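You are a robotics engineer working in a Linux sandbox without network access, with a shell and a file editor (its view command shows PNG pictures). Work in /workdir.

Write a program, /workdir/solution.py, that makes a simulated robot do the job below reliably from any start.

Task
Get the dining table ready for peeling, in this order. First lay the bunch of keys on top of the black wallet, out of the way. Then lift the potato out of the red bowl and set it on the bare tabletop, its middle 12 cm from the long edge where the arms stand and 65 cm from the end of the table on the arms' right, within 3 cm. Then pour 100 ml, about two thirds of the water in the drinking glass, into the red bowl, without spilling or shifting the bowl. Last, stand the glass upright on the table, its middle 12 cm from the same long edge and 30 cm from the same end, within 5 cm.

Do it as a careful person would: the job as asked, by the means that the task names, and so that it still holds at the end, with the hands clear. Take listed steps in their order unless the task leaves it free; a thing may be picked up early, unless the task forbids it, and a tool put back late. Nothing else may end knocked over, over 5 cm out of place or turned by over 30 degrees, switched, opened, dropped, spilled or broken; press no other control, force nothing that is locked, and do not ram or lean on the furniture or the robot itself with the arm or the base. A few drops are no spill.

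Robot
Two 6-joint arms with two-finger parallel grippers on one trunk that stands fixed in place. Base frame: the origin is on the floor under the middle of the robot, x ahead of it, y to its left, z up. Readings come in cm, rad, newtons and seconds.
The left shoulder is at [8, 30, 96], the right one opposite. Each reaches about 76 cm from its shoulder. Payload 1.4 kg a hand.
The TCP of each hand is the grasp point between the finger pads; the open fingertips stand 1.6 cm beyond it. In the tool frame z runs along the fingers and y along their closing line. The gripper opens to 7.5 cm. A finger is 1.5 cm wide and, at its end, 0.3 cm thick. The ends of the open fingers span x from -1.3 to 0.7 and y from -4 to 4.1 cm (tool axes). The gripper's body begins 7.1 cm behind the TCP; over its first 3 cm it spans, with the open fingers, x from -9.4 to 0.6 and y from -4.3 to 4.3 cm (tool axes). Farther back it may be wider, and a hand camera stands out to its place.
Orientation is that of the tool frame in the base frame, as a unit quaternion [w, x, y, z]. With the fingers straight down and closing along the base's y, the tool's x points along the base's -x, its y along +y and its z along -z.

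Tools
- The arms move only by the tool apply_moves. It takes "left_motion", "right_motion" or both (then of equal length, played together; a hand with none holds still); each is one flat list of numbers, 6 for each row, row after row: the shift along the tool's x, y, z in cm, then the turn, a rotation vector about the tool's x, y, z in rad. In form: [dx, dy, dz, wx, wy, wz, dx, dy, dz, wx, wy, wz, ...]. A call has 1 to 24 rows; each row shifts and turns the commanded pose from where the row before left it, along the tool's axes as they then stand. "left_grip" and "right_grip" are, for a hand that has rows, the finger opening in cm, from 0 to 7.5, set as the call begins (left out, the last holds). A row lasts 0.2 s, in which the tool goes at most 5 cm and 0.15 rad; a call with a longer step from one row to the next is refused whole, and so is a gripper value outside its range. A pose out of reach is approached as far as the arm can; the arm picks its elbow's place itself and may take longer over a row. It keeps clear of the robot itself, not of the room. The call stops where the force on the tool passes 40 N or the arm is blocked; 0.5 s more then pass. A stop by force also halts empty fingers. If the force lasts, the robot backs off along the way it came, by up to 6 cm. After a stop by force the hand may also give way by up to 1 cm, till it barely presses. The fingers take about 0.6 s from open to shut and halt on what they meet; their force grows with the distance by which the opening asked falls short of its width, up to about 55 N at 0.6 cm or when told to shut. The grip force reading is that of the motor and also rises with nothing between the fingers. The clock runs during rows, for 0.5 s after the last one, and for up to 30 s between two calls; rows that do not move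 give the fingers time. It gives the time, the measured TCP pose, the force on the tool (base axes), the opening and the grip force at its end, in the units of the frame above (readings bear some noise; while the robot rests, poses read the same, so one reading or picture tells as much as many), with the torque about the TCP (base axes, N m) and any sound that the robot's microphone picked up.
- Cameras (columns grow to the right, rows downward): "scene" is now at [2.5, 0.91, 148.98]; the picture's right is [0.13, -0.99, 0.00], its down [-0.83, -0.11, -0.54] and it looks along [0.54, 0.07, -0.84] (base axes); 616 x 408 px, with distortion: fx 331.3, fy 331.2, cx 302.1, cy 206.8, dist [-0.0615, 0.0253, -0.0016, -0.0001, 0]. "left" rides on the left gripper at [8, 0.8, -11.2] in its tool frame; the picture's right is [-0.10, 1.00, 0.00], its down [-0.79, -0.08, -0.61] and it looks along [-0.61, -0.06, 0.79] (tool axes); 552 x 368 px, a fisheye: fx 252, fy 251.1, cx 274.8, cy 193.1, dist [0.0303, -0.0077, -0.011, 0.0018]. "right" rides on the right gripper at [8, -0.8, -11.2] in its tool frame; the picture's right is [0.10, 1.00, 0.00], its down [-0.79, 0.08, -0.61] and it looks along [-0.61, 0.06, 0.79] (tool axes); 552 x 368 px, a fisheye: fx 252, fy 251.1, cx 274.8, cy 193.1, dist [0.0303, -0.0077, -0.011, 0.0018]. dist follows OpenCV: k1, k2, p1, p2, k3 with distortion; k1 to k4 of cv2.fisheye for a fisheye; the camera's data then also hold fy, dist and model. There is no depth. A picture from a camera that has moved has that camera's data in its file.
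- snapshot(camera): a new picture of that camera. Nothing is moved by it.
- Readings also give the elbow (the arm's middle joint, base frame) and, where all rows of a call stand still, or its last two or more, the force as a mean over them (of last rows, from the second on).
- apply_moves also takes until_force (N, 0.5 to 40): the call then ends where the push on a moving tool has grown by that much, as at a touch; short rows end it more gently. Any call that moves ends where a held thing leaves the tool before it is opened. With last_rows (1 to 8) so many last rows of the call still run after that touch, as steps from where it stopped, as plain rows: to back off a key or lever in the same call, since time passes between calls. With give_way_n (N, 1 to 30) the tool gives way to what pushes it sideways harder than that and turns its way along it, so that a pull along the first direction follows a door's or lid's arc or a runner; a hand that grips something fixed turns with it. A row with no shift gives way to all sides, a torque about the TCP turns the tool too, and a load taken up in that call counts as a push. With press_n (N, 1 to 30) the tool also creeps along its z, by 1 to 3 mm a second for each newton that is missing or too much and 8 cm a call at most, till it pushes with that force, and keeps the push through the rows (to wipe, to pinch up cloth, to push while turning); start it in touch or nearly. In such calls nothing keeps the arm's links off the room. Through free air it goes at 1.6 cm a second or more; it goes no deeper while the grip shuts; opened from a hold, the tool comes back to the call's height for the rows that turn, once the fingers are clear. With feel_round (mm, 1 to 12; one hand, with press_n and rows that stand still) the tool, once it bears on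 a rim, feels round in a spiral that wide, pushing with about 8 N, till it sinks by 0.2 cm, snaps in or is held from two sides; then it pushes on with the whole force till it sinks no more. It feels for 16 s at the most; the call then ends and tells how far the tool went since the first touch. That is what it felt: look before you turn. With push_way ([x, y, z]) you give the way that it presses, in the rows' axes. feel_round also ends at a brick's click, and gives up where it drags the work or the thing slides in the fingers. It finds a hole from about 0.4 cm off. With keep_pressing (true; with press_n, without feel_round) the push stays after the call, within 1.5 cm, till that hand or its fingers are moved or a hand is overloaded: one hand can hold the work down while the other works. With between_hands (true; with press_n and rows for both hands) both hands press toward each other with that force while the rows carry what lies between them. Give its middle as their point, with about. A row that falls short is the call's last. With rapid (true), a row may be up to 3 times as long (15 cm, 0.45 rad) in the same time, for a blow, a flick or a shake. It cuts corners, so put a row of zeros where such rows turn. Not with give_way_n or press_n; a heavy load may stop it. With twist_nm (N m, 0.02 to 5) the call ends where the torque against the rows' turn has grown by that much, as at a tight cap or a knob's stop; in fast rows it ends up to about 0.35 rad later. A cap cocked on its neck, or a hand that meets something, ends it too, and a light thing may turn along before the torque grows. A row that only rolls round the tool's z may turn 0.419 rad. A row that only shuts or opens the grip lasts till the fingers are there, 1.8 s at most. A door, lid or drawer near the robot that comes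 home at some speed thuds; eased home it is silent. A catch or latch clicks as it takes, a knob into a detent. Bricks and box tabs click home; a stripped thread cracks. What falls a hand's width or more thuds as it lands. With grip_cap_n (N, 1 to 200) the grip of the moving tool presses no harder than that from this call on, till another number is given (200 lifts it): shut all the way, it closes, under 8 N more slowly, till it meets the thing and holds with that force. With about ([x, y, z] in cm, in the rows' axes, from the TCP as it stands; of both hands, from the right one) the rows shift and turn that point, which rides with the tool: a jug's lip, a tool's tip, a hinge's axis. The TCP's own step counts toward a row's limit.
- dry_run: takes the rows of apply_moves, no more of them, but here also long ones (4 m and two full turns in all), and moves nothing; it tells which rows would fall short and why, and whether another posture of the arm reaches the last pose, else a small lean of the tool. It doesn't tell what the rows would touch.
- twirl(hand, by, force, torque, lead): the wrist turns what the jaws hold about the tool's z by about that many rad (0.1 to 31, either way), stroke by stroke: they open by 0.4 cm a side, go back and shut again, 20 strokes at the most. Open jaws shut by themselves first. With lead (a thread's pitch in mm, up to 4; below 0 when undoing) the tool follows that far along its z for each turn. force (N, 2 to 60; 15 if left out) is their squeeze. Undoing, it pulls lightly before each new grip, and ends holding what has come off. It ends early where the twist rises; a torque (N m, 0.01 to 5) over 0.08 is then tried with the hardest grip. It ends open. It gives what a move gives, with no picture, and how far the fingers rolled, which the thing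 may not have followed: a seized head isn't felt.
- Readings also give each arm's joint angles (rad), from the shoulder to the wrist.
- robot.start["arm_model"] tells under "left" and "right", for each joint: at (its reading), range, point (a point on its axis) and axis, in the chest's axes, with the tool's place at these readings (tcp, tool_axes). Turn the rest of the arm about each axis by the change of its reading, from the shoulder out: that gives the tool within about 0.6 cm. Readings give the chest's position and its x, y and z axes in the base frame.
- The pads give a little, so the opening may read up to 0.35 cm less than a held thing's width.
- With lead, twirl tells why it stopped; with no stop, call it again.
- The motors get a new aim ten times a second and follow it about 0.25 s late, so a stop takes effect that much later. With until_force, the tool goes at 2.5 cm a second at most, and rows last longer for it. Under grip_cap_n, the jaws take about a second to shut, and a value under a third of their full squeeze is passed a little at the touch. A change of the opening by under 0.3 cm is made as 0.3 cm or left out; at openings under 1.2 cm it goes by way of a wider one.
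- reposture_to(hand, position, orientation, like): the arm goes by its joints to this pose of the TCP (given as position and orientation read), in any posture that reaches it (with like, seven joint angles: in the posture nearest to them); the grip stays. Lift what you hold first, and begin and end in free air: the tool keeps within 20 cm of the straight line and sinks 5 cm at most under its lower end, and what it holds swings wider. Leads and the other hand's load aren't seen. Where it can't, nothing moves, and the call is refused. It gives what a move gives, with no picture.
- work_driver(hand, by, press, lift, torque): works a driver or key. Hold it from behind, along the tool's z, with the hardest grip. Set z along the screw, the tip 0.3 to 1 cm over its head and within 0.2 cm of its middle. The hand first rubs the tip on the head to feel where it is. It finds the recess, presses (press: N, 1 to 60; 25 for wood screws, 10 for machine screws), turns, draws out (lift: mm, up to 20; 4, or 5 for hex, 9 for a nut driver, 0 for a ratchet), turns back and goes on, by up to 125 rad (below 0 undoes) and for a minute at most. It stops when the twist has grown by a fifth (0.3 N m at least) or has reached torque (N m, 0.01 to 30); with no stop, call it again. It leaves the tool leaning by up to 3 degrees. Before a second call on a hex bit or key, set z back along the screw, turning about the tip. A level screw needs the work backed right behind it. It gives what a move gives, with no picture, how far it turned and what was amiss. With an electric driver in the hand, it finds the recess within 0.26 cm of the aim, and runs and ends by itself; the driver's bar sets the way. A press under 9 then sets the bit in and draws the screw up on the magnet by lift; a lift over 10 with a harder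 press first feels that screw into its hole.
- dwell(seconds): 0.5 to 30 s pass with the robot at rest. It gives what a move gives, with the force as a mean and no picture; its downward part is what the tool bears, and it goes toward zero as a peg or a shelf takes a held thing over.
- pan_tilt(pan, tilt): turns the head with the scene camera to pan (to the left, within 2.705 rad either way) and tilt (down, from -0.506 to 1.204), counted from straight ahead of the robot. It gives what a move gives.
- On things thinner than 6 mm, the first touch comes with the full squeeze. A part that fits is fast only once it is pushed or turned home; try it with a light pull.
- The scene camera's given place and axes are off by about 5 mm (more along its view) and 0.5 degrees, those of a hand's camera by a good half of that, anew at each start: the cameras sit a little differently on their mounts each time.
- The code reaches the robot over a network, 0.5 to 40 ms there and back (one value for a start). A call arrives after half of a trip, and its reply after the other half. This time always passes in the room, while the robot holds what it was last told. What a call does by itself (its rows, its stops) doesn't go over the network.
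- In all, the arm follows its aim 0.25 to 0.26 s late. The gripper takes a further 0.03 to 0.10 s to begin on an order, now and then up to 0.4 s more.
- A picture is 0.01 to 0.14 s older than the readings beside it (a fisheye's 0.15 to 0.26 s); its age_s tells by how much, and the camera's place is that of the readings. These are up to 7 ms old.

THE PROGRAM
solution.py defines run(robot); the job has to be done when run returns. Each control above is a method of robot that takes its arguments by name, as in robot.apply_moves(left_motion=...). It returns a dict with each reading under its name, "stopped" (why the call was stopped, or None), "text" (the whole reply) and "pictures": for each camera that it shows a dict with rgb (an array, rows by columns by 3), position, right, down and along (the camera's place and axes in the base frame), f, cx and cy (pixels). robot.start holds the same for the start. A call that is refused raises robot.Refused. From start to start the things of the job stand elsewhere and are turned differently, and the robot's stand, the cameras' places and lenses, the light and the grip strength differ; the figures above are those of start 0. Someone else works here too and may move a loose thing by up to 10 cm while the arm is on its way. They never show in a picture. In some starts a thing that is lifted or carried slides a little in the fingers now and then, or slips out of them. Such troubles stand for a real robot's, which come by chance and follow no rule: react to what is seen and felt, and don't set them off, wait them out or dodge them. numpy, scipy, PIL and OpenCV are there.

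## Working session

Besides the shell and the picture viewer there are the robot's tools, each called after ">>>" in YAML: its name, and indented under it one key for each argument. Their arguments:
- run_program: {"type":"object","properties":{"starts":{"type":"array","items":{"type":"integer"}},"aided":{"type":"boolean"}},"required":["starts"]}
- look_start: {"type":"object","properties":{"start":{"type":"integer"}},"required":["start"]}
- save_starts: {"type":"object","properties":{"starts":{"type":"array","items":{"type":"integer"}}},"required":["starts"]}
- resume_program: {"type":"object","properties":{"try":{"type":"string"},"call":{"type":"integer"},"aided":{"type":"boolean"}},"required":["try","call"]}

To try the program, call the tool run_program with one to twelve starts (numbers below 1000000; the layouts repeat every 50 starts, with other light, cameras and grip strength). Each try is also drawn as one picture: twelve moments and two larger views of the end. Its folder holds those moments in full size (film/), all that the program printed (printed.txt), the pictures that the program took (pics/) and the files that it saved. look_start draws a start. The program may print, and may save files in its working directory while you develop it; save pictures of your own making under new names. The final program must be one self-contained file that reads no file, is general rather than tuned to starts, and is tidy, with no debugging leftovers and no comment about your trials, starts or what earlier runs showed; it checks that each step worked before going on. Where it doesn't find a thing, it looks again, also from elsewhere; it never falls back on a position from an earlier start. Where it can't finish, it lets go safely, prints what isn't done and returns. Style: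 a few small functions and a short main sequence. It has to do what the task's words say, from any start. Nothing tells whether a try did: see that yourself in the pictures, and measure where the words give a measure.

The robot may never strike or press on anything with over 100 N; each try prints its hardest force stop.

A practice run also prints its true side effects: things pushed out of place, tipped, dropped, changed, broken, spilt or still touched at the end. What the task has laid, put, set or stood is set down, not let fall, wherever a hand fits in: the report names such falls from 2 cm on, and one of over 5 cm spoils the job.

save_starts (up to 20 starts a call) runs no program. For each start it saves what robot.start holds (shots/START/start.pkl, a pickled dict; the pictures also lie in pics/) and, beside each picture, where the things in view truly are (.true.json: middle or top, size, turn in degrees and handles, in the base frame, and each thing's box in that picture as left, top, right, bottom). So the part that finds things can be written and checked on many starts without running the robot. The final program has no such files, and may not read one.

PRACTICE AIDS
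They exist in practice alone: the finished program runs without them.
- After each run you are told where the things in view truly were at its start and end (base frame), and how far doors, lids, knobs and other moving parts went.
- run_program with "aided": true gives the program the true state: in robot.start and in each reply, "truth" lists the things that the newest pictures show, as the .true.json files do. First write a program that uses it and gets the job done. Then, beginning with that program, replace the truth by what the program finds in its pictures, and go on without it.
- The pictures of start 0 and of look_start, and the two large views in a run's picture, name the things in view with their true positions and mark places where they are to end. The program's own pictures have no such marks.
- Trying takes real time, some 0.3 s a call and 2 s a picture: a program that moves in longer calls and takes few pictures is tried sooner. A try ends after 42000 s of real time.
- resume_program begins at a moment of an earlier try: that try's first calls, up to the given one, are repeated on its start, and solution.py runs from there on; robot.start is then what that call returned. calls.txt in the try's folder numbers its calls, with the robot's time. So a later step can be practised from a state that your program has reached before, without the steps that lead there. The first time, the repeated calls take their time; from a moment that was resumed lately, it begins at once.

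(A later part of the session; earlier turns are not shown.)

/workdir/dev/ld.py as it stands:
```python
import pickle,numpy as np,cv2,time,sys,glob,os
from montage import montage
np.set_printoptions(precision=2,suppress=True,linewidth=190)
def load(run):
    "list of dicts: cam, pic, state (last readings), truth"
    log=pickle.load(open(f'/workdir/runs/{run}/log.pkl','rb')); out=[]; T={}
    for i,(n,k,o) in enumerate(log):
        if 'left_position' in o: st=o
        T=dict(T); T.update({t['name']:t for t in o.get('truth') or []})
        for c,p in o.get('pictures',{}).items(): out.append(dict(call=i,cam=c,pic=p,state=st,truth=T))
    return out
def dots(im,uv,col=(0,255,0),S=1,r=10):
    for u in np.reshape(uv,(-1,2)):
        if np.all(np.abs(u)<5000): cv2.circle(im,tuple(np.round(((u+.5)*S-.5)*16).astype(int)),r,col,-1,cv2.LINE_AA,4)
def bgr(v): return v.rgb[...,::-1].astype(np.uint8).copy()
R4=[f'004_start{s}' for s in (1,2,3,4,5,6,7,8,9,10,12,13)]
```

```bash
cd /workdir/dev; cat p3_arm.py
```

```text
# ---------------------------------------------------------------- the arms

JOINTS = [0, 1, 3, 4, 5, 6]                  # the third reading is no joint
LOOSE = [0, 4, 5, 6]                         # joints whose readings are off, and by about how much
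LOOSE_BY = np.radians([0.4, 4, 1.5, 4])
STICKING = np.radians([0.2, 0.6, 0, 0.35, 0.35, 0.25, 0.25])    # how far each joint trails its aim
PARKED = np.array([-1.2, 0.1, 0, 1.5, 0.9, 1.57, 0])
OPEN = 7.5
CLEAR = 18.0                                 # at this height over the table the hand clears everything
FINGER_TIP = np.array([0.7, 0, 1.6])         # the corner that touches first, in tool axes
FINGER_EDGES = np.array([np.linspace(a, b, 16) for a, b in (
    ((-4.22, 3.75, -4), (-1.58, 3.75, 0.3)), ((0.7, 4.02, 1.5), (0.7, 4.36, -0.8)), ((0.7, 4.36, -0.8), (0.7, 5.7, -4.2)))])
FINGER_BODY = np.array([(0.9, 0, 1.9), (-1.6, 0, 1.9), (0.9, 0.6, 1.9), (0.9, 2.6, -4.5), (0.9, 2.8, -6.5), (-5.5, 0, -6.5)])


def hand_axes(heading, pitch):
    """Tool axes with the fingers along a heading, pitched down, and closing level."""
    return Rotation.from_euler("ZY", [heading, np.pi / 2 + pitch]).as_matrix()


def eased(count):
    share = np.linspace(0, 1, count + 1)
    return share * share * (3 - 2 * share)


class Arm:
    """One arm. All poses are true ones: the joint offsets found so far are taken into account."""

    def __init__(self, robot, side):
        self.robot, self.side, self.state = robot, side, robot.start
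        model, chest = robot.start["arm_model"][side], np.array(robot.start["chest position"])
        self.home, self.limits = np.array(model["at"]), np.array(model["range"])
        self.hinges, self.pivots = np.array(model["axis"]), model["point"] + chest
        self.home_tool = model["tcp"] + chest, turn(turn_of(np.transpose(model["tool_axes"])))
        self.offsets, self.lead, self.sightings = np.zeros(7), np.zeros(7), []
        self.mount = self.eye = self.load = None

    def read(self, name):
        return np.array(self.state[f"{self.side}_{name}"])

    def chain(self, joints):
        """Tool position and axes, and each joint's pivot and hinge, by the arm's model."""
        spin, shift, pivots, hinges = np.eye(3), np.zeros(3), [], []
        for step, pivot, hinge in zip(turn(self.hinges * (joints - self.home)[:, None]), self.pivots, self.hinges):
            pivots.append(spin @ pivot + shift)
            hinges.append(spin @ hinge)
            spin, shift = spin @ step, shift + spin @ (pivot - step @ pivot)
        return spin @ self.home_tool[0] + shift, spin @ self.home_tool[1], np.array(pivots), np.array(hinges)

    def drift(self):
        """The offsets turn the hand everywhere, but leave its position right in the home posture."""
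        return self.chain(self.home + self.offsets)[0] - self.home_tool[0]

    def pose(self):
        position, axes = self.chain(self.read("joint angles") + self.offsets)[:2]
        return position - self.drift(), axes

    def joints_for(self, position, axes, joints=None):
        """The joint readings at a pose, or None where it is out of reach."""
        joints, goal = np.array(self.home if joints is None else joints), position + self.drift()
        for _ in range(40):
            at, now, pivots, hinges = self.chain(joints + self.offsets)
            miss = np.r_[goal - at, 20 * turn_of(axes @ now.T)]
            if norm(miss) < 0.005:
                return joints
            rates = np.c_[np.cross(hinges, at - pivots), 20 * hinges][JOINTS]
            step = np.linalg.solve(rates @ rates.T + 0.3 * np.eye(6), rates @ miss)
            joints[JOINTS] = np.clip(joints[JOINTS] + step * min(1, 0.4 / norm(step)),
                                     *(self.limits[JOINTS] + [0.04, -0.04]).T)
        return None

    def reaches(self, position, axes):
        return self.joints_for(position, axes) is not None

    def bearing(self, point):
        return np.arctan2(point[1] - self.pivots[0, 1], point[0] - self.pivots[0, 0])

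    def play(self, postures, grip=None, **options):
        """Go through a list of joint postures, one row each, aiming ahead by the joints' friction."""
        poses = []
        for joints, step in zip(postures, np.diff(postures, axis=0, prepend=postures[:1])):
            self.lead = np.clip(self.lead + 3 * step, -STICKING, STICKING)
            poses.append(self.chain(joints + self.lead)[:2])
        rows = [np.r_[a.T @ (q - p), turn_of(a.T @ b)] for (p, a), (q, b) in zip(poses, poses[1:])]
        if grip is not None:
            options[f"{self.side}_grip"] = float(grip)
        self.state = self.robot.apply_moves(**{f"{self.side}_motion": np.ravel(rows).tolist()}, **options)
        if self.state["stopped"]:
            self.lead = np.zeros(7)
        return self.state["stopped"]

    def travel(self, posture_at, speed=12, spin=0.35, **options):
        """Follow a path of postures (a function of 0..1) at a mean speed in cm/s and rad/s, in gentle calls."""
        poses = [self.chain(posture_at(share))[:2] for share in np.linspace(0, 1, 9)]
        rows = 40 * max(max(norm(q - p) / speed, norm(turn_of(b @ a.T)) / spin)
                        for (p, a), (q, b) in zip(poses, poses[1:]))
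        calls = int(rows // 24) + 1
        for call in range(calls):
            shares = (call + eased(max(2, int(np.ceil(rows / calls))))) / calls
            stopped = self.play([posture_at(share) for share in shares], **options)
            if stopped:
                return stopped
        return None

    def swing(self, joints):
        start = self.read("joint angles")
        return self.travel(lambda share: start + share * (joints - start))

    def follow(self, pose_at, **options):
        """Follow a path of poses (a function of 0..1), merging into it from where the hand is."""
        start = self.read("joint angles")

        def on_path(share):
            joints = self.joints_for(*pose_at(share), start)
            if joints is None:
                raise Failed(f"the {self.side} arm does not reach far enough")
            return joints

        joining = self.joints_for(*pose_at(0), start)
        off = 0 if joining is None else start - joining
        return self.travel(lambda share: on_path(share) + (1 - share) * off if share else start, **options)

    def move(self, position, axes=None, **options):
        here, now = self.pose()
        twist = np.zeros(3) if axes is None else turn_of(axes @ now.T)
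        return self.follow(lambda share: (here + share * (position - here), turn(share * twist) @ now), **options)

    def settle(self, position, axes, within=0.25, **options):
        """Move, and make up for what the soft joints fall short."""
        for _ in range(4):
            stopped = self.move(position, axes, **options)
            here, now = self.pose()
            if stopped or max(norm(here - position), 12 * norm(turn_of(axes @ now.T))) < within:
                break
        return stopped

    def within_reach(self, position, axes):
        """The position, drawn in toward the shoulder as far as need be."""
        for back in range(15):
            if self.reaches(position - circle(back - 0.5, self.bearing(position), 0), axes):
                return position - circle(back, self.bearing(position), 0)
        raise Failed(f"the {self.side} arm does not reach far enough")

    def rise(self, height, **options):
        """Go up to a height over the table, if the hand is lower."""
        here, axes = self.pose()
        if here[2] < TOP + height - 1:
            return self.move(self.within_reach(xyz(*here[:2], TOP + height), axes), **options)

    def fly(self, position, axes):
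        """Go to a pose; if it is not near, by way of a height that clears all the things."""
        if norm((position - self.pose()[0])[:2]) > 4:
            self.rise(CLEAR)
            self.swing(self.joints_for(self.within_reach(xyz(*position[:2], max(position[2], TOP + CLEAR)), axes), axes))
        if self.move(self.within_reach(position, axes), axes):
            raise Failed(f"the {self.side} arm is blocked")

    def park(self):
        if norm(self.read("joint angles") - PARKED) > 0.2:
            self.rise(CLEAR)
            self.swing(PARKED)

    def poise(self, position, axes):
        self.settle(position + 2.2 * UP, axes, within=0.4, speed=5)

    def touch_down(self, position, axes, press):
        """From just above, go down till the hand or its load bears on something. Returns how far the aim lies below."""
        pressed = 0
        for height, enough in ((1, 0.9), (-press, 0.45), (-press - 0.7, 0.45), (-press - 1.4, 0.45)):
            if self.move(position + height * UP, axes, speed=3):
                return 0
            pressed = max(0, pressed) + self.pose()[0][2] - position[2] - height
            if pressed > enough:
                break
        return pressed

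    def grip(self, width, rows=5, **options):
        self.play([self.read("joint angles")] * (rows + 1), width, **options)
        return float(self.read("width"))

    def look(self):
        """A picture from the hand's camera, with the gripper masked out."""
        self.state = self.robot.dwell(seconds=0.5)
        view = View(self.robot.snapshot(camera=self.side)["pictures"][self.side])
        position, axes = self.chain(self.read("joint angles"))[:2]
        view.place, view.axes = axes.T @ (view.place - position), axes.T @ view.axes
        if self.mount is None:
            self.mount = mount_shift(view)
        view.place += self.mount
        for side in (1, -1):
            view.hide((FINGER_BODY + [0, self.read("width") / 2 - 0.15, 0]) * [1, side, 1], 3)
        view.hide(grid([1.0, -9.4], [-6.3, -3, 0, 3, 6.3], [-5.4, -8, -11]), 3)
        self.eye = view.place, view.axes
        return self.placed(view)

    def placed(self, view):
        position, axes = self.pose()
        view.place, view.axes = position + axes @ self.eye[0], axes @ self.eye[1]
        return view

    def calibrate(self, view):
        """Refit the joint offsets, with the orientation that the room's lines give in one more view."""
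        axes = true_axes(view, 4 if len(self.sightings) > 1 else 13) @ self.eye[1].T
        self.sightings.append((self.read("joint angles"), axes))

        def misses(loose):
            self.offsets[LOOSE] = loose
            off = [turn_of(self.chain(joints + self.offsets)[1] @ seen.T) for joints, seen in self.sightings]
            return np.r_[np.ravel(off) / np.radians(0.3), 0.5 * loose / LOOSE_BY]

        self.offsets[LOOSE] = least_squares(misses, self.offsets[LOOSE], loss="soft_l1", x_scale=0.01).x
        return self.placed(view)


def mount_shift(view):
    """How far a hand camera sits off its given place, by the open fingers' outline (view in tool axes)."""
    edges, shift = np.concatenate([FINGER_EDGES, FINGER_EDGES * [1, -1, 1]]), np.zeros(3)
    for sigma, spread in ((2.5, 0.25), (1.0, 0.1)):
        slopes = view.slopes(GREY, sigma)
        shift = climb(lambda s: abs(view.edge(slopes, edges - s[:, None, None])[0]).mean((1, 2))
                      - 0.1 * np.square(s).sum(1), shift, [spread] * 3, 12)[0]
    return shift
```

```bash
cd /workdir/dev; head -c 28000 p4_job.py
```

```text
# ---------------------------------------------------------------- the scene

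HEAD_AIMS = ((0.0, 0.3), (0.35, 0.95), (-0.5, 0.95), (0.0, 0.85))
HAND_HULL = np.concatenate([np.linspace(a, b, 5) * [1, side, 1] for side in (1, -1) for a, b in (
    ((0.7, 4.1, 1.6), (0.7, 6.3, -6)), ((0.7, 6.3, -7), (0.7, 0, -7)), ((3, 3.5, -9), (10.2, 3.5, -12.3)),
    ((10.2, 0, -12.3), (4, 3.5, -24)))])


def hull_of(thing, margin=0.0):
    heights = np.array([[-margin], [thing.height + margin]])
    return circle(thing.radius + margin, np.arange(0, 6.3, 0.3), heights).reshape(-1, 3)


class Scene:
    """The two arms, the table, and where each thing on it was last seen."""

    def __init__(self, robot):
        self.robot, self.left, self.right = robot, Arm(robot, "left"), Arm(robot, "right")
        self.corner, self.head_lean, self.head_drop = None, np.eye(3), 0.0
        self.poses, self.fallen, self.water_at_first, self.water = {}, set(), None, None

    def head_view(self, pan, tilt):
        self.robot.pan_tilt(pan=pan, tilt=tilt)
        self.robot.dwell(seconds=0.5)
        view = View(self.robot.snapshot(camera="scene")["pictures"]["scene"])
        view.place, view.axes = view.place - self.head_drop * UP, view.axes @ self.head_lean
        return view

    def measure_table(self):
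        """Find the table's corner, and with it the errors of the head camera's mount."""
        views = [self.head_view(*aim) for aim in HEAD_AIMS]
        lean = turn(np.median([turn_of(view.axes.T @ true_axes(view, 3)) for view in views], 0))
        for view in views:
            view.axes = view.axes @ lean
        corner, fit = find_table(views)
        if fit < 0.2:
            raise Failed("the table is not in sight")
        self.corner, self.head_lean, self.head_drop = corner[:2], lean, corner[2] - TOP

    def find(self, view, thing, near=None, within=100):
        """Look for a thing on the part of the table that the arms reach. Returns its pose, or None."""
        low, high = self.corner + 1, np.array([82, self.corner[1] + TABLE_LENGTH - 1])
        if near is not None:
            low, high = np.maximum(low, near[:2] - within), np.minimum(high, near[:2] + within)
        pose, score = thing.find(view, low, high)
        return pose if score > thing.sure[view.fisheye] else None

    def survey(self):
        """Park the arms, and find all the things with the head camera."""
        self.left.park()
        self.right.park()
        if self.corner is None:
            self.measure_table()
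        self.poses, things = {}, (BOWL, POTATO, WALLET, KEYS, GLASS)
        for aim in HEAD_AIMS[:0:-1]:
            view = self.head_view(*aim)
            for thing in things:
                if thing is KEYS and WALLET in self.poses:
                    self.note(KEYS, self.find(view, KEYS_ON_WALLET, self.poses[WALLET], 5))
                if thing is GLASS:
                    self.hide_things(view, (WALLET, BOWL))
                if thing not in self.poses:
                    self.note(thing, self.find(view, thing))
            if len(self.poses) == len(things):
                return
        raise Failed("not found: " + ", ".join(thing.name for thing in things if thing not in self.poses))

    def note(self, thing, pose):
        if pose is not None:
            self.poses[thing] = pose

    def hide_things(self, view, things, margin=2):
        for thing in set(things) & set(self.poses):
            view.hide(self.place(thing) + hull_of(thing, 0.3), margin)

    def place(self, thing):
        return xyz(*self.poses[thing][:2], TOP)

    def apart(self, thing, point):
        return norm(self.poses[thing][:2] - point[:2])

    def goal(self, from_edge, from_end):
        return xyz(*(self.corner + [from_edge, from_end]), TOP)

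    def wake(self, arm):
        """Before its first use, an arm looks at the room from two poses to learn its joint offsets."""
        out = np.sign(arm.pivots[0, 1])
        for x, y, heading, pitch in ((36, 26, 0, 0.7), (38, 20, -0.44, 0.87))[len(arm.sightings):]:
            arm.swing(arm.joints_for(xyz(x, out * y, TOP + 24), hand_axes(out * heading, pitch)))
            arm.calibrate(arm.look())

    def hand_view(self, arm):
        """A picture from the hand, with what it holds masked out; it also refines the joint offsets."""
        view = arm.look()
        if arm.load:
            view.hide(arm.load.hull(*arm.pose()), 3)
        room = copy.deepcopy(view)
        self.hide_things(room, self.poses, 6)
        arm.calibrate(room)
        return arm.placed(view)

    def confirms(self, view, thing, within=2.0):
        """Find a thing again in a view from the hand, and tell whether it is still about where it was."""
        before, pose = self.poses[thing], self.find(view, thing, self.poses[thing], 13)
        self.note(thing, pose)
        return pose is not None and self.apart(thing, before) < within

    def gap(self, arm, position, axes, ignored=()):
        """How near a pose brings the hand, or its load, to the things."""
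        points, gaps = position + HAND_HULL @ axes.T, [np.inf]
        if arm.load:
            points = np.r_[points, arm.load.hull(position, axes)]
        for thing in set(self.poses) - set(ignored):
            offsets = points - self.place(thing)
            gaps.append(np.maximum(norm(offsets[:, :2]) - thing.radius, offsets[:, 2] - thing.height).min())
        return min(gaps)

    def choose(self, arm, options, ignored=()):
        """Of some (cost, position, axes), the cheapest pose that the arm reaches with room round the hand."""
        ranked = sorted(options, key=lambda o: o[0] + 3 * max(0, 2 - self.gap(arm, *o[1:], ignored)) ** 2)
        for _, position, axes in ranked:
            if all(arm.reaches(position + circle(0.8, arm.bearing(position), up), axes) for up in (-2, 4)):
                return position, axes
        raise Failed(f"the {arm.side} arm does not reach far enough")

    def able_arm(self, thing, plan):
        """The nearer arm, or else the other, if it can do what a plan asks."""
        for arm in sorted((self.left, self.right), key=lambda arm: self.apart(thing, arm.pivots[0])):
            with contextlib.suppress(Failed):
                plan(arm)
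                self.wake(arm)
                return arm
        raise Failed(f"neither arm reaches the {thing.name}")

    def close_in(self, arm, thing, plan, back, up, pitch=None):
        """Hover behind a planned pose and look, if need be from aside too. Returns the pose and the view."""
        for aside, farther in ((0, 0), (0, 0), (0.4, 3), (-0.4, 3), (0, 5)):
            position, axes = plan(arm)
            heading = heading_of(axes) + aside
            arm.fly(position - circle(back + farther, heading, -up - farther),
                    hand_axes(heading, pitch or -np.arcsin(axes[2, 2])))
            view = self.hand_view(arm)
            if self.confirms(view, thing):
                return *plan(arm), view
        raise Failed(f"the hand's camera does not find the {thing.name}")


# ---------------------------------------------------------------- holding and setting down

def heading_of(axes):
    return np.arctan2(-axes[0, 1], axes[1, 1])


def off_line(angle):
    """The angle between two lines, within a quarter turn."""
    return (angle + np.pi / 2) % np.pi - np.pi / 2


class Load:
    """What a hand holds: its foot and its axes in tool axes, and a bare spot where it could be left."""

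    def __init__(self, thing, foot, axes, refuge):
        self.thing, self.foot, self.axes, self.refuge = thing, foot, axes, refuge

    def hull(self, position, axes):
        return position + (self.foot + hull_of(self.thing, 0.3) @ self.axes.T) @ axes.T

    def hand_pose(self, foot, axes):
        """The hand's pose that gives the load this pose."""
        return foot - axes @ self.axes.T @ self.foot, axes @ self.axes.T


def reach_round(arm, thing, start, position, axes):
    """Line up at a start, and move the open fingers from there round a thing."""
    arm.settle(start, axes, within=0.35)
    if arm.move(position, axes, speed=5) or norm(arm.pose()[0] - position) > 1.5:
        raise Failed(f"the fingers do not get round the {thing.name}")
    if norm(arm.pose()[0] - position) > 0.5:
        arm.move(position, axes)


def take(scene, arm, thing, foot, forces, refuge):
    """Shut the fingers on a thing, with one force after the other."""
    for force in forces:
        arm.grip(0, 5, grip_cap_n=force)
    position, axes = arm.pose()
    arm.load = Load(thing, axes.T @ (foot - position) * [1, 0, 1], axes.T @ turn(heading_of(axes) * UP), refuge)
    del scene.poses[thing]
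    scene.fallen.discard(thing)
    check_hold(arm)


def holds(arm):
    return arm.load and arm.read("width") > 0.1 + 0.3 * arm.load.thing.height and arm.read("gripper_force") > 2


def check_hold(arm):
    if not holds(arm):
        raise Failed(f"the hand does not hold the {arm.load.thing.name}")


def lift(arm, height):
    """Raise the load till its foot is that high over the table."""
    position, axes = arm.pose()
    position[2] = TOP + height - (axes @ arm.load.foot)[2]
    arm.settle(arm.within_reach(position, axes), axes, within=0.7, speed=5)
    check_hold(arm)


def carry(arm, position, axes):
    stopped = arm.move(arm.within_reach(position, axes), axes, speed=8, spin=0.25)
    check_hold(arm)
    if stopped:
        raise Failed(f"carrying the {arm.load.thing.name} is stopped: {stopped}")


def ferry(scene, arm, position, axes):
    """Carry the load over to above a pose, as low as the things on the way allow."""
    here, now = arm.pose()
    way = [(here + share * (position - here), turn(share * turn_of(axes @ now.T)) @ now)
           for share in np.linspace(0, 1, 12)]
    for height in np.arange(2.5, 13, 0.5):
        z = TOP + height - (axes @ arm.load.foot)[2]
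        if z > position[2] + 2 and min(scene.gap(arm, xyz(*p[:2], z), a) for p, a in way) > 1.3:
            break
    if abs(z - here[2]) > 0.7:
        lift(arm, height)
    carry(arm, xyz(*position[:2], z), axes)


def landing(scene, arm, goal, slack, ignored=()):
    """The hand's pose that stands its load at a goal, or up to slack beside it."""
    leans = [0] if arm.load.thing is GLASS else [0, 0.05, 0.1]
    options = [(aside ** 2 + 15 * lean + 2 * (x * x + y * y), *arm.load.hand_pose(
        goal + slack * xyz(x, y, 0), turn((arm.bearing(goal) + aside) * UP) @ turn([0, -lean, 0])))
        for aside, lean, x, y in grid(np.arange(-0.75, 0.8, 0.15), leans, *[np.linspace(-1, 1, 5)] * 2)
        if np.hypot(x, y) <= 1]
    return scene.choose(arm, options, ignored)


def set_down(scene, arm, position, axes):
    """Lower the load onto a pose below it till it stands, ease off, open, and draw the hand back."""
    arm.poise(position, axes)
    check_hold(arm)
    pressed = arm.touch_down(position, axes, 0.7)
    arm.move(arm.pose()[0] + max(0, pressed - 0.4) * UP, speed=3)
    scene.poses[arm.load.thing] = np.r_[position + axes @ arm.load.foot, 0]
    release(arm)


def put(scene, arm, goal, slack):
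    """Carry the load to a goal on the table, and set it down there or up to slack beside it."""
    ferry(scene, arm, *landing(scene, arm, goal, slack))
    if arm.load.thing is GLASS:
        check_glass(scene, arm)
    set_down(scene, arm, *landing(scene, arm, goal, slack))


def release(arm):
    """Open the fingers, and draw them away: up from a flat thing, back from a tall one."""
    here, axes = arm.pose()
    thing, arm.load = arm.load and arm.load.thing, None
    arm.grip(min(OPEN, arm.read("width") + 2.5))
    arm.move(here + (circle(-9, heading_of(axes), 2) if thing is GLASS else 3 * UP - 4 * axes[:, 2]), speed=5)
    arm.grip(OPEN, 2)


def let_go(scene, arm):
    """After trouble: leave what the hand still holds on a bare spot, and get the hand clear."""
    try:
        if holds(arm):
            put(scene, arm, arm.load.refuge, 3)
    except (Failed, scene.robot.Refused) as trouble:
        print("While setting down:", trouble)
    if arm.load:
        scene.fallen.add(arm.load.thing)
    if arm.load or arm.pose()[0][2] < TOP + GLASS.height:
        release(arm)


# ---------------------------------------------------------------- the keys

KEY_GRIPS = np.radians([20, 68, 112])        # angles from the fingers to the bunch at which it sits firm


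def keys_grasp(scene, arm):
    keys, yaw = scene.place(KEYS), scene.poses[KEYS][3]
    options = []
    for aside, pitch in np.radians(grid(np.arange(-60, 61, 4), [42, 38])):
        axes = hand_axes(arm.bearing(keys) + aside, pitch)
        skew = abs(off_line(yaw - heading_of(axes) - KEY_GRIPS)).min()
        options.append((min(30 * skew ** 2, 4) + 0.7 * aside ** 2 - 8 * pitch,
                        keys - circle(1, yaw, 0) - axes @ FINGER_TIP, axes))
    return scene.choose(arm, options, [KEYS])


def lay_keys(scene):
    arm = scene.left
    scene.wake(arm)
    position, axes, _ = scene.close_in(arm, KEYS, functools.partial(keys_grasp, scene), 5, 11)
    arm.move(position + 4 * UP, axes)
    arm.poise(position, axes)
    arm.touch_down(position, axes, 0.9)
    take(scene, arm, KEYS, scene.place(KEYS), (8, 25), scene.place(KEYS))
    for _ in range(3):
        position, axes = landing(scene, arm, scene.place(WALLET) + WALLET.height * UP, 2, [WALLET])
        ferry(scene, arm, position, axes)
        if scene.confirms(scene.hand_view(arm), WALLET):
            return set_down(scene, arm, position, axes)
    raise Failed("the hand's camera does not find the wallet")


def keys_are_laid(scene):
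    return scene.apart(KEYS, scene.place(WALLET)) < 3.3


# ---------------------------------------------------------------- the potato

POTATO_GOAL = (12, 65)
POTATO_GRIP = 2.1                            # height of the grasp over the potato's underside
BOWL_FLOOR = 0.5


def potato_grasp(scene, arm, potato, ignored, short):
    """Along the potato, and so far short of its middle."""
    along = arm.bearing(potato) + off_line(scene.poses[POTATO][3] - arm.bearing(potato))
    options = [(20 * aside ** 2 - 8 * pitch + beside ** 2,
                potato + turn(along * UP) @ [-short, short * beside, POTATO_GRIP], hand_axes(along + aside, pitch))
               for aside, pitch, beside in grid(np.linspace(-0.4, 0.4, 9), [0.77, 0.72, 0.66], [-0.5, 0, 0.5])]
    return scene.choose(arm, options, ignored)


def move_potato(scene):
    """The head camera shows how the potato lies in the bowl, the hand's camera just where the bowl is.

    A potato that lies on the table with no room for the fingers is first drawn free by its end.
    """
    guide, floor = (BOWL, BOWL_FLOOR) if scene.apart(POTATO, scene.place(BOWL)) < 5.5 else (POTATO, 0)
    goal, seen, cramped = scene.goal(*POTATO_GOAL), scene.place(guide), False
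    offset = scene.place(POTATO) - seen + circle(-1.5 * floor, np.arctan2(seen[1], seen[0]), floor)

    def plan(arm):
        if scene.apart(guide, seen) > 3:
            raise Failed(f"the {guide.name} has been moved")
        return potato_grasp(scene, arm, scene.place(guide) + offset, [POTATO, guide], 2.5 * cramped)

    arm = scene.able_arm(POTATO, plan)
    cramped = scene.gap(arm, *plan(arm), [POTATO, guide]) < -0.7 and seen[0] > scene.corner[0] + 10
    position, axes, _ = scene.close_in(arm, guide, plan, 8, 11)
    reach_round(arm, POTATO, position - 5 * axes[:, 2], position, axes)
    take(scene, arm, POTATO, position - POTATO_GRIP * UP, [10 if cramped else 25], goal)
    if cramped:
        arm.move(position - circle(5, heading_of(axes), 0), speed=3)
        release(arm)
    else:
        put(scene, arm, goal, 1.4)


def potato_is_set(scene):
    return POTATO not in scene.fallen and scene.apart(POTATO, scene.goal(*POTATO_GOAL)) < 2.3


# ---------------------------------------------------------------- the glass

POUR, POUR_SHORT = 100.0, 15.0               # ml to pour, and the shortfall that calls for more
WRIST_LAG = 0.033                            # rad by which the loaded wrist ends short of its aim
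LINGERING = 10.0                             # ml that still stand above the lip when the glass is righted
GLASS_GOAL = (12, 30)


def glass_grasp(scene, arm):
    """As low on the glass as the hand's camera allows."""
    glass, options = scene.place(GLASS), []
    for aside, pitch in grid(np.arange(-0.9, 1, 0.1), [0.47, 0.42, 0.37]):
        axes = hand_axes(arm.bearing(glass) + aside, pitch)
        options.append((2 * aside ** 2 - 10 * pitch, glass + (1.7 - (HAND_HULL @ axes[2]).min()) * UP, axes))
    return scene.choose(arm, options, [GLASS])


def gauge_water(scene, arm):
    """Look down on the standing glass, and note how much water it holds."""
    for back, up in ((12, 11), (10, 9), (14, 14)):
        view = scene.close_in(arm, GLASS, functools.partial(glass_grasp, scene), back, up, pitch=0.78)[2]
        level, clearness = water_level(view, scene.poses[GLASS])
        if clearness > 0.35:
            scene.water = water_held(level)
            scene.water_at_first = scene.water_at_first or scene.water
            return
    raise Failed("the water's surface does not show")


def pick_glass(scene, arm):
    position, axes, _ = scene.close_in(arm, GLASS, functools.partial(glass_grasp, scene), 9, 3)
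    reach_round(arm, GLASS, position - circle(5.5, heading_of(axes), 0), position, axes)
    take(scene, arm, GLASS, scene.place(GLASS), [35], scene.place(GLASS))
    lift(arm, 2.5)
    check_glass(scene, arm)


def check_glass(scene, arm):
    """See how the glass now sits in the fingers. Returns the view."""
    view, (position, axes), load = scene.hand_view(arm), arm.pose(), arm.load
    whole = copy.copy(view)
    whole.unmask()
    slide, fit = held_glass(whole, position + axes @ load.foot, axes @ load.axes)
    if fit > 0.25 and norm(slide) > 0.5:
        load.foot = load.foot + load.axes @ slide
    return view


def pouring_pose(load, bowl, heading, way, tilt):
    """The hand's pose with the glass tilted one way (an angle from the heading), and its lip over the bowl."""
    tilted = turn(heading * UP) @ turn(circle(tilt, way + np.pi / 2, 0))
    height = BOWL.height + 2 + (GLASS.height - 1) * np.cos(tilt)
    lip = bowl + circle(-2 - 5 * np.cos(tilt) ** 4, heading + way, height)
    return load.hand_pose(lip - tilted @ circle(GLASS.radius, way, GLASS.height), tilted)


def pouring_path(scene, arm):
    """The hand's pose for each tilt: to the left and, where the arm reaches, ahead, so the water misses the finger."""
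    bowl = scene.place(BOWL)
    for way, aside in grid([1.1, 1.25, 1.4, 1.55], [0, 0.15, -0.15]):
        path = functools.partial(pouring_pose, arm.load, bowl, arm.bearing(bowl) + aside, way)
        if all(arm.reaches(position + circle(0.7, arm.bearing(bowl), 0), axes)
               for position, axes in map(path, (1.4, 1, 0.5, 0))):
            return path
    raise Failed("the bowl is out of reach")


def tip(arm, path, tilt, spin):
    start = np.arccos(min(1, arm.pose()[1][2] @ arm.load.axes[:, 2]))
    return arm.follow(lambda share: path(start + share * (tilt - start)), spin=spin)


def wait_by_bowl(scene, arm):
    """Bring the glass beside the bowl, and see just where the bowl is and how the glass sits."""
    for _ in range(3):
        facing = turn((arm.bearing(scene.place(BOWL)) - 0.15) * UP)
        ferry(scene, arm, *arm.load.hand_pose(scene.place(BOWL) + facing @ [-5, -13.5, 0], facing))
        if scene.confirms(check_glass(scene, arm), BOWL, 2.5):
            return
    raise Failed("the hand's camera does not find the bowl")


def pour(scene, arm):
    """Tip the glass briskly, since a trickle runs down its outside, till just the rest stays in it."""
    wait_by_bowl(scene, arm)
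    if -arm.load.foot @ arm.load.axes[:, 2] > 8:
        raise Failed("the glass has slid too far down in the fingers")
    path = pouring_path(scene, arm)
    lift(arm, BOWL.height + 1.5)
    carry(arm, *path(0))
    run_up = tilt_to_keep(scene.water) - 0.25
    last = tilt_to_keep(scene.water_at_first - POUR - LINGERING) + WRIST_LAG
    if not (tip(arm, path, run_up, 0.25) or arm.settle(*path(run_up), within=0.5) or tip(arm, path, last, 0.22)):
        scene.robot.dwell(seconds=1)
    tip(arm, path, 0, 0.3)
    check_hold(arm)


def pour_and_stand(scene):
    arm = scene.right
    scene.wake(arm)
    gauge_water(scene, arm)
    pick_glass(scene, arm)
    if not water_is_poured(scene):
        pour(scene, arm)
    put(scene, arm, scene.goal(*GLASS_GOAL), 3)
    gauge_water(scene, arm)


def water_is_poured(scene):
    return scene.water is not None and scene.water_at_first - scene.water > POUR - POUR_SHORT


def glass_is_stood(scene):
    return scene.apart(GLASS, scene.goal(*GLASS_GOAL)) < 4.2


# ---------------------------------------------------------------- the job

STEPS = (("lay the keys on the wallet", lay_keys, keys_are_laid),
         ("set the potato on the table", move_potato, potato_is_set),
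         ("pour the water into the bowl", pour_and_stand, water_is_poured),
         ("stand the glass in its place", pour_and_stand, glass_is_stood))


def run(robot):
    scene, left_to_do = Scene(robot), STEPS
    for _ in range(14):
        try:
            scene.survey()
            left_to_do = [step for step in STEPS if not step[2](scene)]
            if not left_to_do:
                print("The table is ready.")
                return
            left_to_do[0][1](scene)
        except (Failed, robot.Refused) as trouble:
            print("Trying again:", trouble)
            let_go(scene, scene.left)
            let_go(scene, scene.right)
    print("Not done:", "; ".join(step[0] for step in left_to_do))
```

```bash
cd /workdir/dev; cat dbg.py; cat lg.py; cat vw.py; cat pv.py; cat mk.sh; ls ../runs | tail -30; ls ../runs/022_start12; cat ../runs/022_start12/printed.txt | head -150
```

```text
import pickle,time as _t
np.set_printoptions(precision=2,suppress=True,linewidth=170)
NAMES={'keys':'bunch of keys'}
class Rec:
    def __init__(s,robot):
        s.r=robot; s.log=[('start',{},robot.start)]; s.start=robot.start; s.Refused=robot.Refused; s.truth={}; s.note(robot.start); s.views=[]
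    def note(s,o): s.truth.update({t['name']:t for t in o.get('truth') or []})
    def __getattr__(s,n):
        def f(**k):
            o=getattr(s.r,n)(**k); s.log.append((n,k,o)); s.note(o)
            if o.get('stopped'): print('   [call',len(s.log)-1,'stopped:',o['stopped'],']')
            if 'sound' in o.get('text','').lower(): print('   [call',len(s.log)-1,[l for l in o['text'].split('\n') if 'sound' in l.lower()],']')
            return o
        return f
    def save(s): pickle.dump(s.log,open('log.pkl','wb')); pickle.dump(s.views,open('views.pkl','wb'))
REC=[None]
def N(): return len(REC[0].log)-1
def show(a,tag=''):
    p,R=a.pose(); print(N(),tag,a.side,'t',a.state['time'],'at',p,'ypr',Rotation.from_matrix(R@hand_axes(0,0).T).as_euler('ZYX',degrees=True),'w',a.read('width'),a.read('gripper_force'))
def keep(view,tag):
    d=dict(view.__dict__); d['rgb']=np.uint8(d['rgb']); d['clear']=np.uint8(d['clear']); REC[0].views.append((N(),tag,d,dict(REC[0].truth)))
def _wrapfind(cls):
    f=cls.find
    def g(s,view,lo,hi):
        p,q=f(s,view,lo,hi); t=REC[0].truth.get(NAMES.get(s.name,s.name))
        e=np.r_[p[:2]-t['centre'][:2],p[2]-79,(np.degrees(p[3])-t['yaw']+90)%180-90] if t else p
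        if view.fisheye or q<s.sure[0]+.1 and s is not KEYS_ON_WALLET or (t and q>s.sure[0] and norm(e[:2])>1.2): print(N(),'  hand' if view.fisheye else '  head',s.name,'q %.2f'%q,e,'at',p[:2])
        if view.fisheye or s is BOWL: keep(view,s.name)
        return p,q
    cls.find=g
_wrapfind(Sketch); _wrapfind(Solid)
def _trace(name,after):
    f=globals()[name]
    def g(*a,**k):
        o=f(*a,**k); after(o,*a); return o
    globals()[name]=g
_trace('water_level',lambda o,*a:print(N(),'  level %.2f q %.2f ml %.1f'%(*o,water_held(o[0]))))
_trace('find_table',lambda o,*a:print(N(),'table',o[0]-(np.array(REC[0].truth['dining table']['top'])-[41,70,0] if REC[0].truth else 0),'%.2f'%o[1]))
_trace('set_down',lambda o,sc,arm,*a:print(N(),'set down at',a[0]))
_hv=Scene.hand_view
def hv(s,arm):
    v=_hv(s,arm)
    if arm.load and arm.load.thing is GLASS: keep(v,'held'); REC[0].views[-1][2].update(hand=arm.pose(),load=(arm.load.foot,arm.load.axes))
    return v
Scene.hand_view=hv
def _hg(o,view,foot,axes):
    t=REC[0].truth.get('glass'); print(N(),'  held slide',o[0],'q %.2f'%o[1],'tilt %.1f'%np.degrees(np.arccos(axes[2,2])),*([t['tilt'],'err',foot+axes@(o[0]+5.5*UP)-t['centre']] if t else []))
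_trace('held_glass',_hg)
_trace('tip',lambda o,arm,path,tilt,spin:spin==.22 and print(N(),'tip %.1f -> %.1f' % (np.degrees(tilt), np.degrees(np.arccos((arm.pose()[1] @ arm.load.axes)[2, 2]))), arm.pose()[0] - path(tilt)[0],np.round(path.args[2:],2)))
_take=take
def take(scene,arm,thing,foot,*a):
    t=REC[0].truth.get(NAMES.get(thing.name,thing.name)); p,A=arm.pose()
    try: _take(scene,arm,thing,foot,*a)
    finally: print(N(),'took',thing.name,arm.side,'tcp-truth',p-t['centre'] if t else p,'then',arm.pose()[0]-p,'w',arm.read('width'),'pitch %.0f'%np.degrees(-np.arcsin(A[2,2])),*(['delta %.0f'%((t['yaw']-np.degrees(heading_of(A)))%360)] if t else []))
_run=run
def run(robot):
    robot=REC[0]=Rec(robot); t=_t.process_time()
    try: _run(robot)
    finally: robot.save(); print('calls',N(),'cpu %.0f'%(_t.process_time()-t))
from ld import *
run,side,a,b=sys.argv[1],sys.argv[2],int(sys.argv[3]),int(sys.argv[4])
log=pickle.load(open(f'/workdir/runs/{run}/log.pkl','rb'))
for i,(n,k,o) in list(enumerate(log))[a:b]:
    T=[ (t['name'],t['centre'],t['yaw'],t['tilt']) for t in o.get('truth') or [] if len(sys.argv)>5 and sys.argv[5] in t['name']]
    if side+'_position' in o: print(i,n,len(k.get(side+'_motion',[]))//6,{x:y for x,y in k.items() if 'motion' not in x},'t',o['time'],o[side+'_position'],'F',o[side+'_contact_force'],'w',o[side+'_width'],o[side+'_gripper_force'],o['stopped'] or '',*T)
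    else: print(i,n,k,*T)
from ld import *; import sol
def getviews(run):
    out=[]
    for n,tag,d,T in pickle.load(open(f'/workdir/runs/{run}/views.pkl','rb')):
        v=sol.View.__new__(sol.View); v.__dict__.update(d); v.rgb=np.float32(v.rgb); v.clear=np.float32(v.clear); out.append((n,tag,v,T))
    return out
def pic(v,mask=True):
    im=bgr(v)
    if mask: im[cv2.morphologyEx(np.uint8(v.clear),cv2.MORPH_GRADIENT,np.ones((2,2)))>0]=(0,255,255)
    return im[::-1,::-1] if v.fisheye else im
if __name__=='__main__':
    ims=[];lab=[]
    for a in sys.argv[1:]:
        run,*sel=a.split(':')
        for n,tag,v,T in getviews(run):
            if (str(n) in sel or tag in sel or not sel) and (v.fisheye or str(n) in sel): ims.append(pic(v)); lab.append(f'{run} {n} {tag}')
    montage(ims,'/tmp/m.png',3 if len(ims)>4 else 2,1.0,lab)
from vw import *
import glob
ims=[];lab=[]
for a in sys.argv[1:]:
  for d in sorted(glob.glob(f'/workdir/runs/{a}*')):
    run=d.split('/')[-1]; V=getviews(run)
    G=[(n,v) for n,tag,v,T in V if tag=='glass' and v.fisheye]
    if G:
        n,v=G[-1]; ims.append(cv2.resize(pic(v,False)[170:368,40:400],None,fx=1.5,fy=1.5,interpolation=cv2.INTER_CUBIC)); lab.append(f'{run} {n}')
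montage(ims,'/tmp/m.png',3,1.0,lab)
#!/bin/sh
cd /workdir/dev; cat p1_see.py p2_things.py p3_arm.py p4_job.py > sol.py; cat sol.py "$@" > ../solution.py; python3 -m py_compile ../solution.py
011_start10
011_start11
011_start9
012_start1
012_start4
013_start1
013_start4
014_start1
014_start4
015_start1
015_start4
016_start1
017_start1
018_start0
018_start2
018_start3
018_start4
018_start5
018_start6
019_start4
020_start4
021_start4
022_start10
022_start11
022_start12
022_start13
022_start14
022_start7
022_start8
022_start9
calls.txt
film
film.png
log.pkl
pics
printed.txt
solution.py
views.pkl
16 table [ 0.1   0.85 -0.07] 0.36
29   hand keys q 0.76 [-0.17  0.19  0.52  4.37] at [58.63 17.09]
35 took keys left tcp-truth [0.15 0.98 1.23] then [ 0.41 -0.04  0.1 ] w 4.35 pitch 42 delta 242
40   hand wallet q 0.62 [ 0.9  -0.04 -0.23  2.01] at [72.   28.26]
47 set down at [71.63 29.1  82.43]
63   hand bowl q 0.81 [ 0.18  0.21 -0.1  -2.63] at [ 66.18 -17.79]
67 took potato right tcp-truth [0.97 0.28 0.82] then [-0.31  0.05 -0.59] w 5.58 pitch 42 delta 180
81 set down at [63.41  0.99 81.45]
92   hand glass q 0.61 [ 0.1  -0.23  0.07  9.02] at [ 74.4  -35.13]
92   level 7.29 q 0.66 ml 149.8
95   hand glass q 0.58 [-0.07 -0.27 -0.04  5.9 ] at [ 74.23 -35.17]
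98 took glass right tcp-truth [-0.22 -0.09 -0.71] then [ 1.37 -0.17  2.64] w 6.48 pitch 28 delta 178
104   held slide [ 0.72  0.01 -0.11] q 0.42 tilt 1.7 2 err [ 1.04 -0.12  0.19]
110   held slide [ 0.05 -0.02  0.09] q 0.39 tilt 1.0 4 err [0.8  0.21 0.77]
110   hand bowl q 0.52 [ 6.76  4.08 -0.23 -2.68] at [ 72.76 -13.92]
113   held slide [-0.    0.04  0.04] q 0.41 tilt 0.8 3 err [ 0.06  0.23 -0.01]
113   hand bowl q 0.47 [ 10.27   5.35  -0.24 -13.6 ] at [ 76.27 -12.65]
116   held slide [-0.01  0.09  0.1 ] q 0.41 tilt 0.9 3 err [ 0.1   0.29 -0.02]
116   hand bowl q 0.49 [12.24  7.08 -0.14 -0.3 ] at [ 78.24 -10.92]
Trying again: the hand's camera does not find the bowl
119   held slide [0.04 0.07 0.07] q 0.42 tilt 1.2 5 err [ 0.51 -0.23  0.01]
127 set down at [ 74.72 -35.2   86.54]
133   head glass q 0.31 [ -2.83   1.46  -0.13 -68.18] at [ 79.27 -35.54]
136   head glass q 0.30 [ -2.53   1.53  -0.05 -76.4 ] at [ 79.57 -35.47]
139   head glass q 0.27 [ -3.28   1.18  -0.09 -73.09] at [ 78.82 -35.82]
Trying again: not found: glass
142   head glass q 0.31 [ -3.06   1.29  -0.06 -69.49] at [ 79.04 -35.71]
145   head glass q 0.32 [ -2.47   1.46   0.01 -74.99] at [ 79.63 -35.54]
148   head glass q 0.27 [ -3.27   1.14  -0.15 -66.01] at [ 78.83 -35.86]
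Trying again: not found: glass
151   head glass q 0.32 [ -3.03   1.81  -0.07 -76.13] at [ 79.07 -35.19]
154   head glass q 0.30 [ -2.53   1.76  -0.14 -79.96] at [ 79.57 -35.24]
157   head glass q 0.28 [ -3.18   0.75  -0.14 -68.6 ] at [ 78.92 -36.25]
Trying again: not found: glass
160   head glass q 0.33 [ -3.15   2.09  -0.04 -77.68] at [ 78.95 -34.91]
163   head glass q 0.31 [ -2.23   1.3   -0.04 -77.97] at [ 79.87 -35.7 ]
166   head glass q 0.27 [ -2.98   1.02  -0.15 -75.88] at [ 79.12 -35.98]
Trying again: not found: glass
169   head glass q 0.32 [ -2.73   1.33  -0.06 -76.03] at [ 79.37 -35.67]
172   head glass q 0.30 [ -2.7    1.9   -0.17 -82.29] at [ 79.4 -35.1]
175   head glass q 0.28 [ -3.07   0.8   -0.13 -73.07] at [ 79.03 -36.2 ]
Trying again: not found: glass
178   head glass q 0.33 [ -2.67   1.66  -0.07 -72.42] at [ 79.43 -35.34]
181   head glass q 0.32 [ -2.82   1.85  -0.12 -81.97] at [ 79.28 -35.15]
184   head glass q 0.27 [ -2.89   1.12  -0.08 -73.61] at [ 79.21 -35.88]
Trying again: not found: glass
187   head glass q 0.30 [ -2.98   1.38  -0.07 -78.4 ] at [ 79.12 -35.62]
190   head glass q 0.33 [ -2.5    1.74  -0.12 -83.27] at [ 79.6  -35.26]
193   head glass q 0.26 [ -3.12   1.35  -0.07 -66.82] at [ 78.98 -35.65]
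Trying again: not found: glass
196   head glass q 0.33 [ -2.77   1.43  -0.15 -70.3 ] at [ 79.33 -35.57]
199   head glass q 0.32 [ -2.25   1.55  -0.12 -79.69] at [ 79.85 -35.45]
202   head glass q 0.27 [ -2.83   0.68  -0.18 -81.7 ] at [ 79.27 -36.32]
Trying again: not found: glass
205   head glass q 0.30 [ -2.92   1.25  -0.08 -77.17] at [ 79.18 -35.75]
208   head glass q 0.31 [ -2.24   1.83  -0.11 -83.23] at [ 79.86 -35.17]
211   head glass q 0.27 [ -3.25   1.57  -0.15 -76.96] at [ 78.85 -35.43]
Trying again: not found: glass
214   head glass q 0.29 [ -3.69   2.22  -0.04 -74.02] at [ 78.41 -34.78]
217   head glass q 0.32 [ -2.85   2.01  -0.1  -71.41] at [ 79.25 -34.99]
220   head glass q 0.24 [ -3.02   1.93  -0.19 -78.8 ] at [ 79.08 -35.07]
Trying again: not found: glass
223   head glass q 0.34 [ -2.74   1.47  -0.03 -76.88] at [ 79.36 -35.53]
226   head glass q 0.34 [ -2.38   1.43  -0.18 -76.58] at [ 79.72 -35.57]
229   head glass q 0.34 [  0.49  56.44   0.08 -71.73] at [82.59 19.44]
Trying again: not found: glass
Not done: pour the water into the bowl; stand the glass in its place
calls 229 cpu 43
```

```bash
cd /workdir/dev; python3 vw.py 022_start12:92:95:104:110:113:119; python3 lg.py 022_start12 right 92 130 glass
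```

```text
92 snapshot {'camera': 'right'} ('glass', [74.3, -34.9, 84.5], 173.0, 0)
93 apply_moves 5 {} t 153.8 [66.41, -34.28, 84.27] F [-1.0, 0.5, 2.9] w 7.47 0.0  ('glass', [74.3, -34.9, 84.5], 173.0, 0)
94 dwell 0 {'seconds': 0.5} t 154.8 [66.41, -34.3, 84.27] F [-0.4, 1.1, 1.5] w 7.47 0.0  ('glass', [74.3, -34.9, 84.5], 173.0, 0)
95 snapshot {'camera': 'right'} ('glass', [74.3, -34.9, 84.5], 173.0, 0)
96 apply_moves 2 {} t 156.0 [69.73, -34.62, 81.54] F [-10.8, 1.7, 0.7] w 7.47 0.0  ('glass', [74.3, -34.9, 84.5], 173.0, 0)
97 apply_moves 6 {} t 157.8 [75.12, -34.92, 81.23] F [-4.5, -0.9, 2.2] w 7.47 0.0  ('glass', [74.3, -34.9, 84.5], 173.0, 0)
98 apply_moves 5 {'grip_cap_n': 35, 'right_grip': 0.0} t 159.7 [76.74, -35.06, 83.74] F [9.3, -1.6, 0.4] w 6.48 32.6  ('glass', [74.2, -34.9, 84.5], 174.0, 1)
99 apply_moves 3 {} t 161.0 [75.87, -34.93, 83.86] F [-1.0, -0.2, -2.1] w 6.48 32.7  ('glass', [73.3, -34.9, 84.5], 174.0, 0)
100 apply_moves 3 {} t 162.2 [75.38, -35.19, 83.97] F [-4.6, 1.1, -3.5] w 6.48 32.2  ('glass', [72.9, -34.9, 84.5], 174.0, 0)
101 apply_moves 3 {} t 163.3 [76.15, -35.08, 84.82] F [4.8, 0.5, -2.0] w 6.48 32.1  ('glass', [73.4, -35.0, 85.3], 173.0, 1)
102 apply_moves 2 {} t 164.2 [76.33, -34.96, 84.9] F [-8.2, 0.6, -5.0] w 6.48 32.3  ('glass', [73.6, -34.9, 85.5], 174.0, 2)
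103 dwell 0 {'seconds': 0.5} t 165.3 [76.34, -34.98, 85.0] F [3.4, -0.8, -5.3] w 6.48 32.2  ('glass', [73.6, -34.9, 85.5], 174.0, 2)
104 snapshot {'camera': 'right'} ('glass', [73.6, -34.9, 85.5], 174.0, 2)
105 apply_moves 2 {} t 166.5 [76.54, -34.89, 87.35] F [11.5, -0.8, -5.8] w 6.48 31.9  ('glass', [73.7, -34.9, 87.8], 174.0, 3)
106 apply_moves 2 {} t 167.6 [76.52, -35.29, 86.95] F [11.5, 0.6, -2.1] w 6.48 32.6  ('glass', [73.7, -34.9, 87.4], 174.0, 3)
107 apply_moves 2 {} t 168.6 [76.27, -34.93, 85.77] F [-8.7, -1.2, -1.3] w 6.48 32.5  ('glass', [73.4, -34.9, 86.3], 174.0, 2)
108 apply_moves 9 {} t 170.9 [64.91, -31.55, 88.68] F [1.0, -1.4, -2.2] w 6.48 32.2  ('glass', [59.3, -31.6, 84.7], -180.0, 4)
109 dwell 0 {'seconds': 0.5} t 171.9 [62.93, -31.43, 85.96] F [-7.0, -0.3, -4.0] w 6.48 32.5  ('glass', [60.5, -31.6, 85.8], -180.0, 4)
110 snapshot {'camera': 'right'} ('glass', [60.5, -31.6, 85.9], -180.0, 4)
111 apply_moves 6 {} t 174.0 [70.92, -27.89, 86.43] F [-14.2, -1.0, -2.3] w 6.48 32.8  ('glass', [69.2, -28.0, 87.1], -177.0, 3)
112 dwell 0 {'seconds': 0.5} t 175.0 [70.99, -27.88, 86.54] F [-6.9, -1.1, -3.2] w 6.48 32.5  ('glass', [69.3, -28.0, 87.2], -177.0, 3)
113 snapshot {'camera': 'right'} ('glass', [69.3, -28.0, 87.2], -177.0, 3)
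114 apply_moves 2 {} t 176.2 [70.51, -27.84, 85.84] F [5.8, -0.5, -4.2] w 6.48 32.7  ('glass', [68.8, -28.0, 86.5], -177.0, 3)
115 dwell 0 {'seconds': 0.5} t 177.2 [70.5, -27.83, 85.84] F [4.6, -0.3, -4.6] w 6.48 33.4  ('glass', [68.8, -28.0, 86.5], -177.0, 3)
116 snapshot {'camera': 'right'} ('glass', [68.8, -28.0, 86.5], -177.0, 3)
117 apply_moves 6 {} t 179.3 [76.12, -35.1, 87.57] F [5.8, 0.4, -2.6] w 6.48 32.6  ('glass', [74.8, -34.9, 90.1], 174.0, 7)
118 dwell 0 {'seconds': 0.5} t 180.4 [76.26, -35.11, 87.85] F [4.0, -0.6, -1.8] w 6.48 32.6  ('glass', [74.1, -34.8, 88.5], 174.0, 5)
119 snapshot {'camera': 'right'} ('glass', [74.1, -34.8, 88.5], 174.0, 5)
120 apply_moves 2 {} t 181.6 [75.73, -35.11, 85.72] F [6.9, -1.2, -1.5] w 6.48 32.2  ('glass', [73.5, -34.9, 86.3], 174.0, 4)
121 apply_moves 2 {} t 182.6 [75.89, -35.06, 85.59] F [-19.2, 1.9, -2.5] w 6.48 32.3  ('glass', [73.5, -34.9, 86.3], 174.0, 3)
122 apply_moves 2 {} t 183.6 [75.92, -35.19, 85.88] F [3.5, 0.6, -3.7] w 6.48 32.5  ('glass', [73.7, -34.9, 86.5], 174.0, 4)
123 apply_moves 2 {} t 184.5 [76.17, -35.25, 86.07] F [-2.2, 0.2, -1.1] w 6.48 32.3  ('glass', [73.9, -35.0, 86.8], 174.0, 5)
124 apply_moves 2 {} t 185.5 [75.89, -35.24, 85.69] F [3.5, 0.2, -5.8] w 6.48 32.5  ('glass', [73.6, -35.0, 86.3], 174.0, 4)
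125 apply_moves 5 {'right_grip': 7.5} t 187.2 [77.18, -35.31, 89.35] F [1.0, 0.4, -1.5] w 7.47 0.1  ('glass', [82.0, -37.6, 82.0], -102.0, 87)
126 apply_moves 11 {} t 189.9 [67.46, -34.56, 87.86] F [7.6, -0.9, -3.1] w 7.47 0.0  ('glass', [82.1, -37.0, 82.0], -101.0, 88)
127 apply_moves 2 {'right_grip': 7.5} t 190.9 [67.45, -34.56, 87.83] F [4.3, 1.0, -2.0] w 7.47 0.1  ('glass', [82.1, -37.0, 82.0], -101.0, 88)
128 apply_moves 3 {} t 192.0 [67.43, -34.5, 94.09] F [-0.3, 0.0, -3.9] w 7.47 0.1  ('glass', [82.1, -37.0, 82.0], -101.0, 88)
129 apply_moves 15 {} t 195.6 [48.76, -61.48, 100.06] F [0.7, 0.7, -1.3] w 7.47 0.2  ('glass', [82.1, -37.0, 82.0], -101.0, 88)
```

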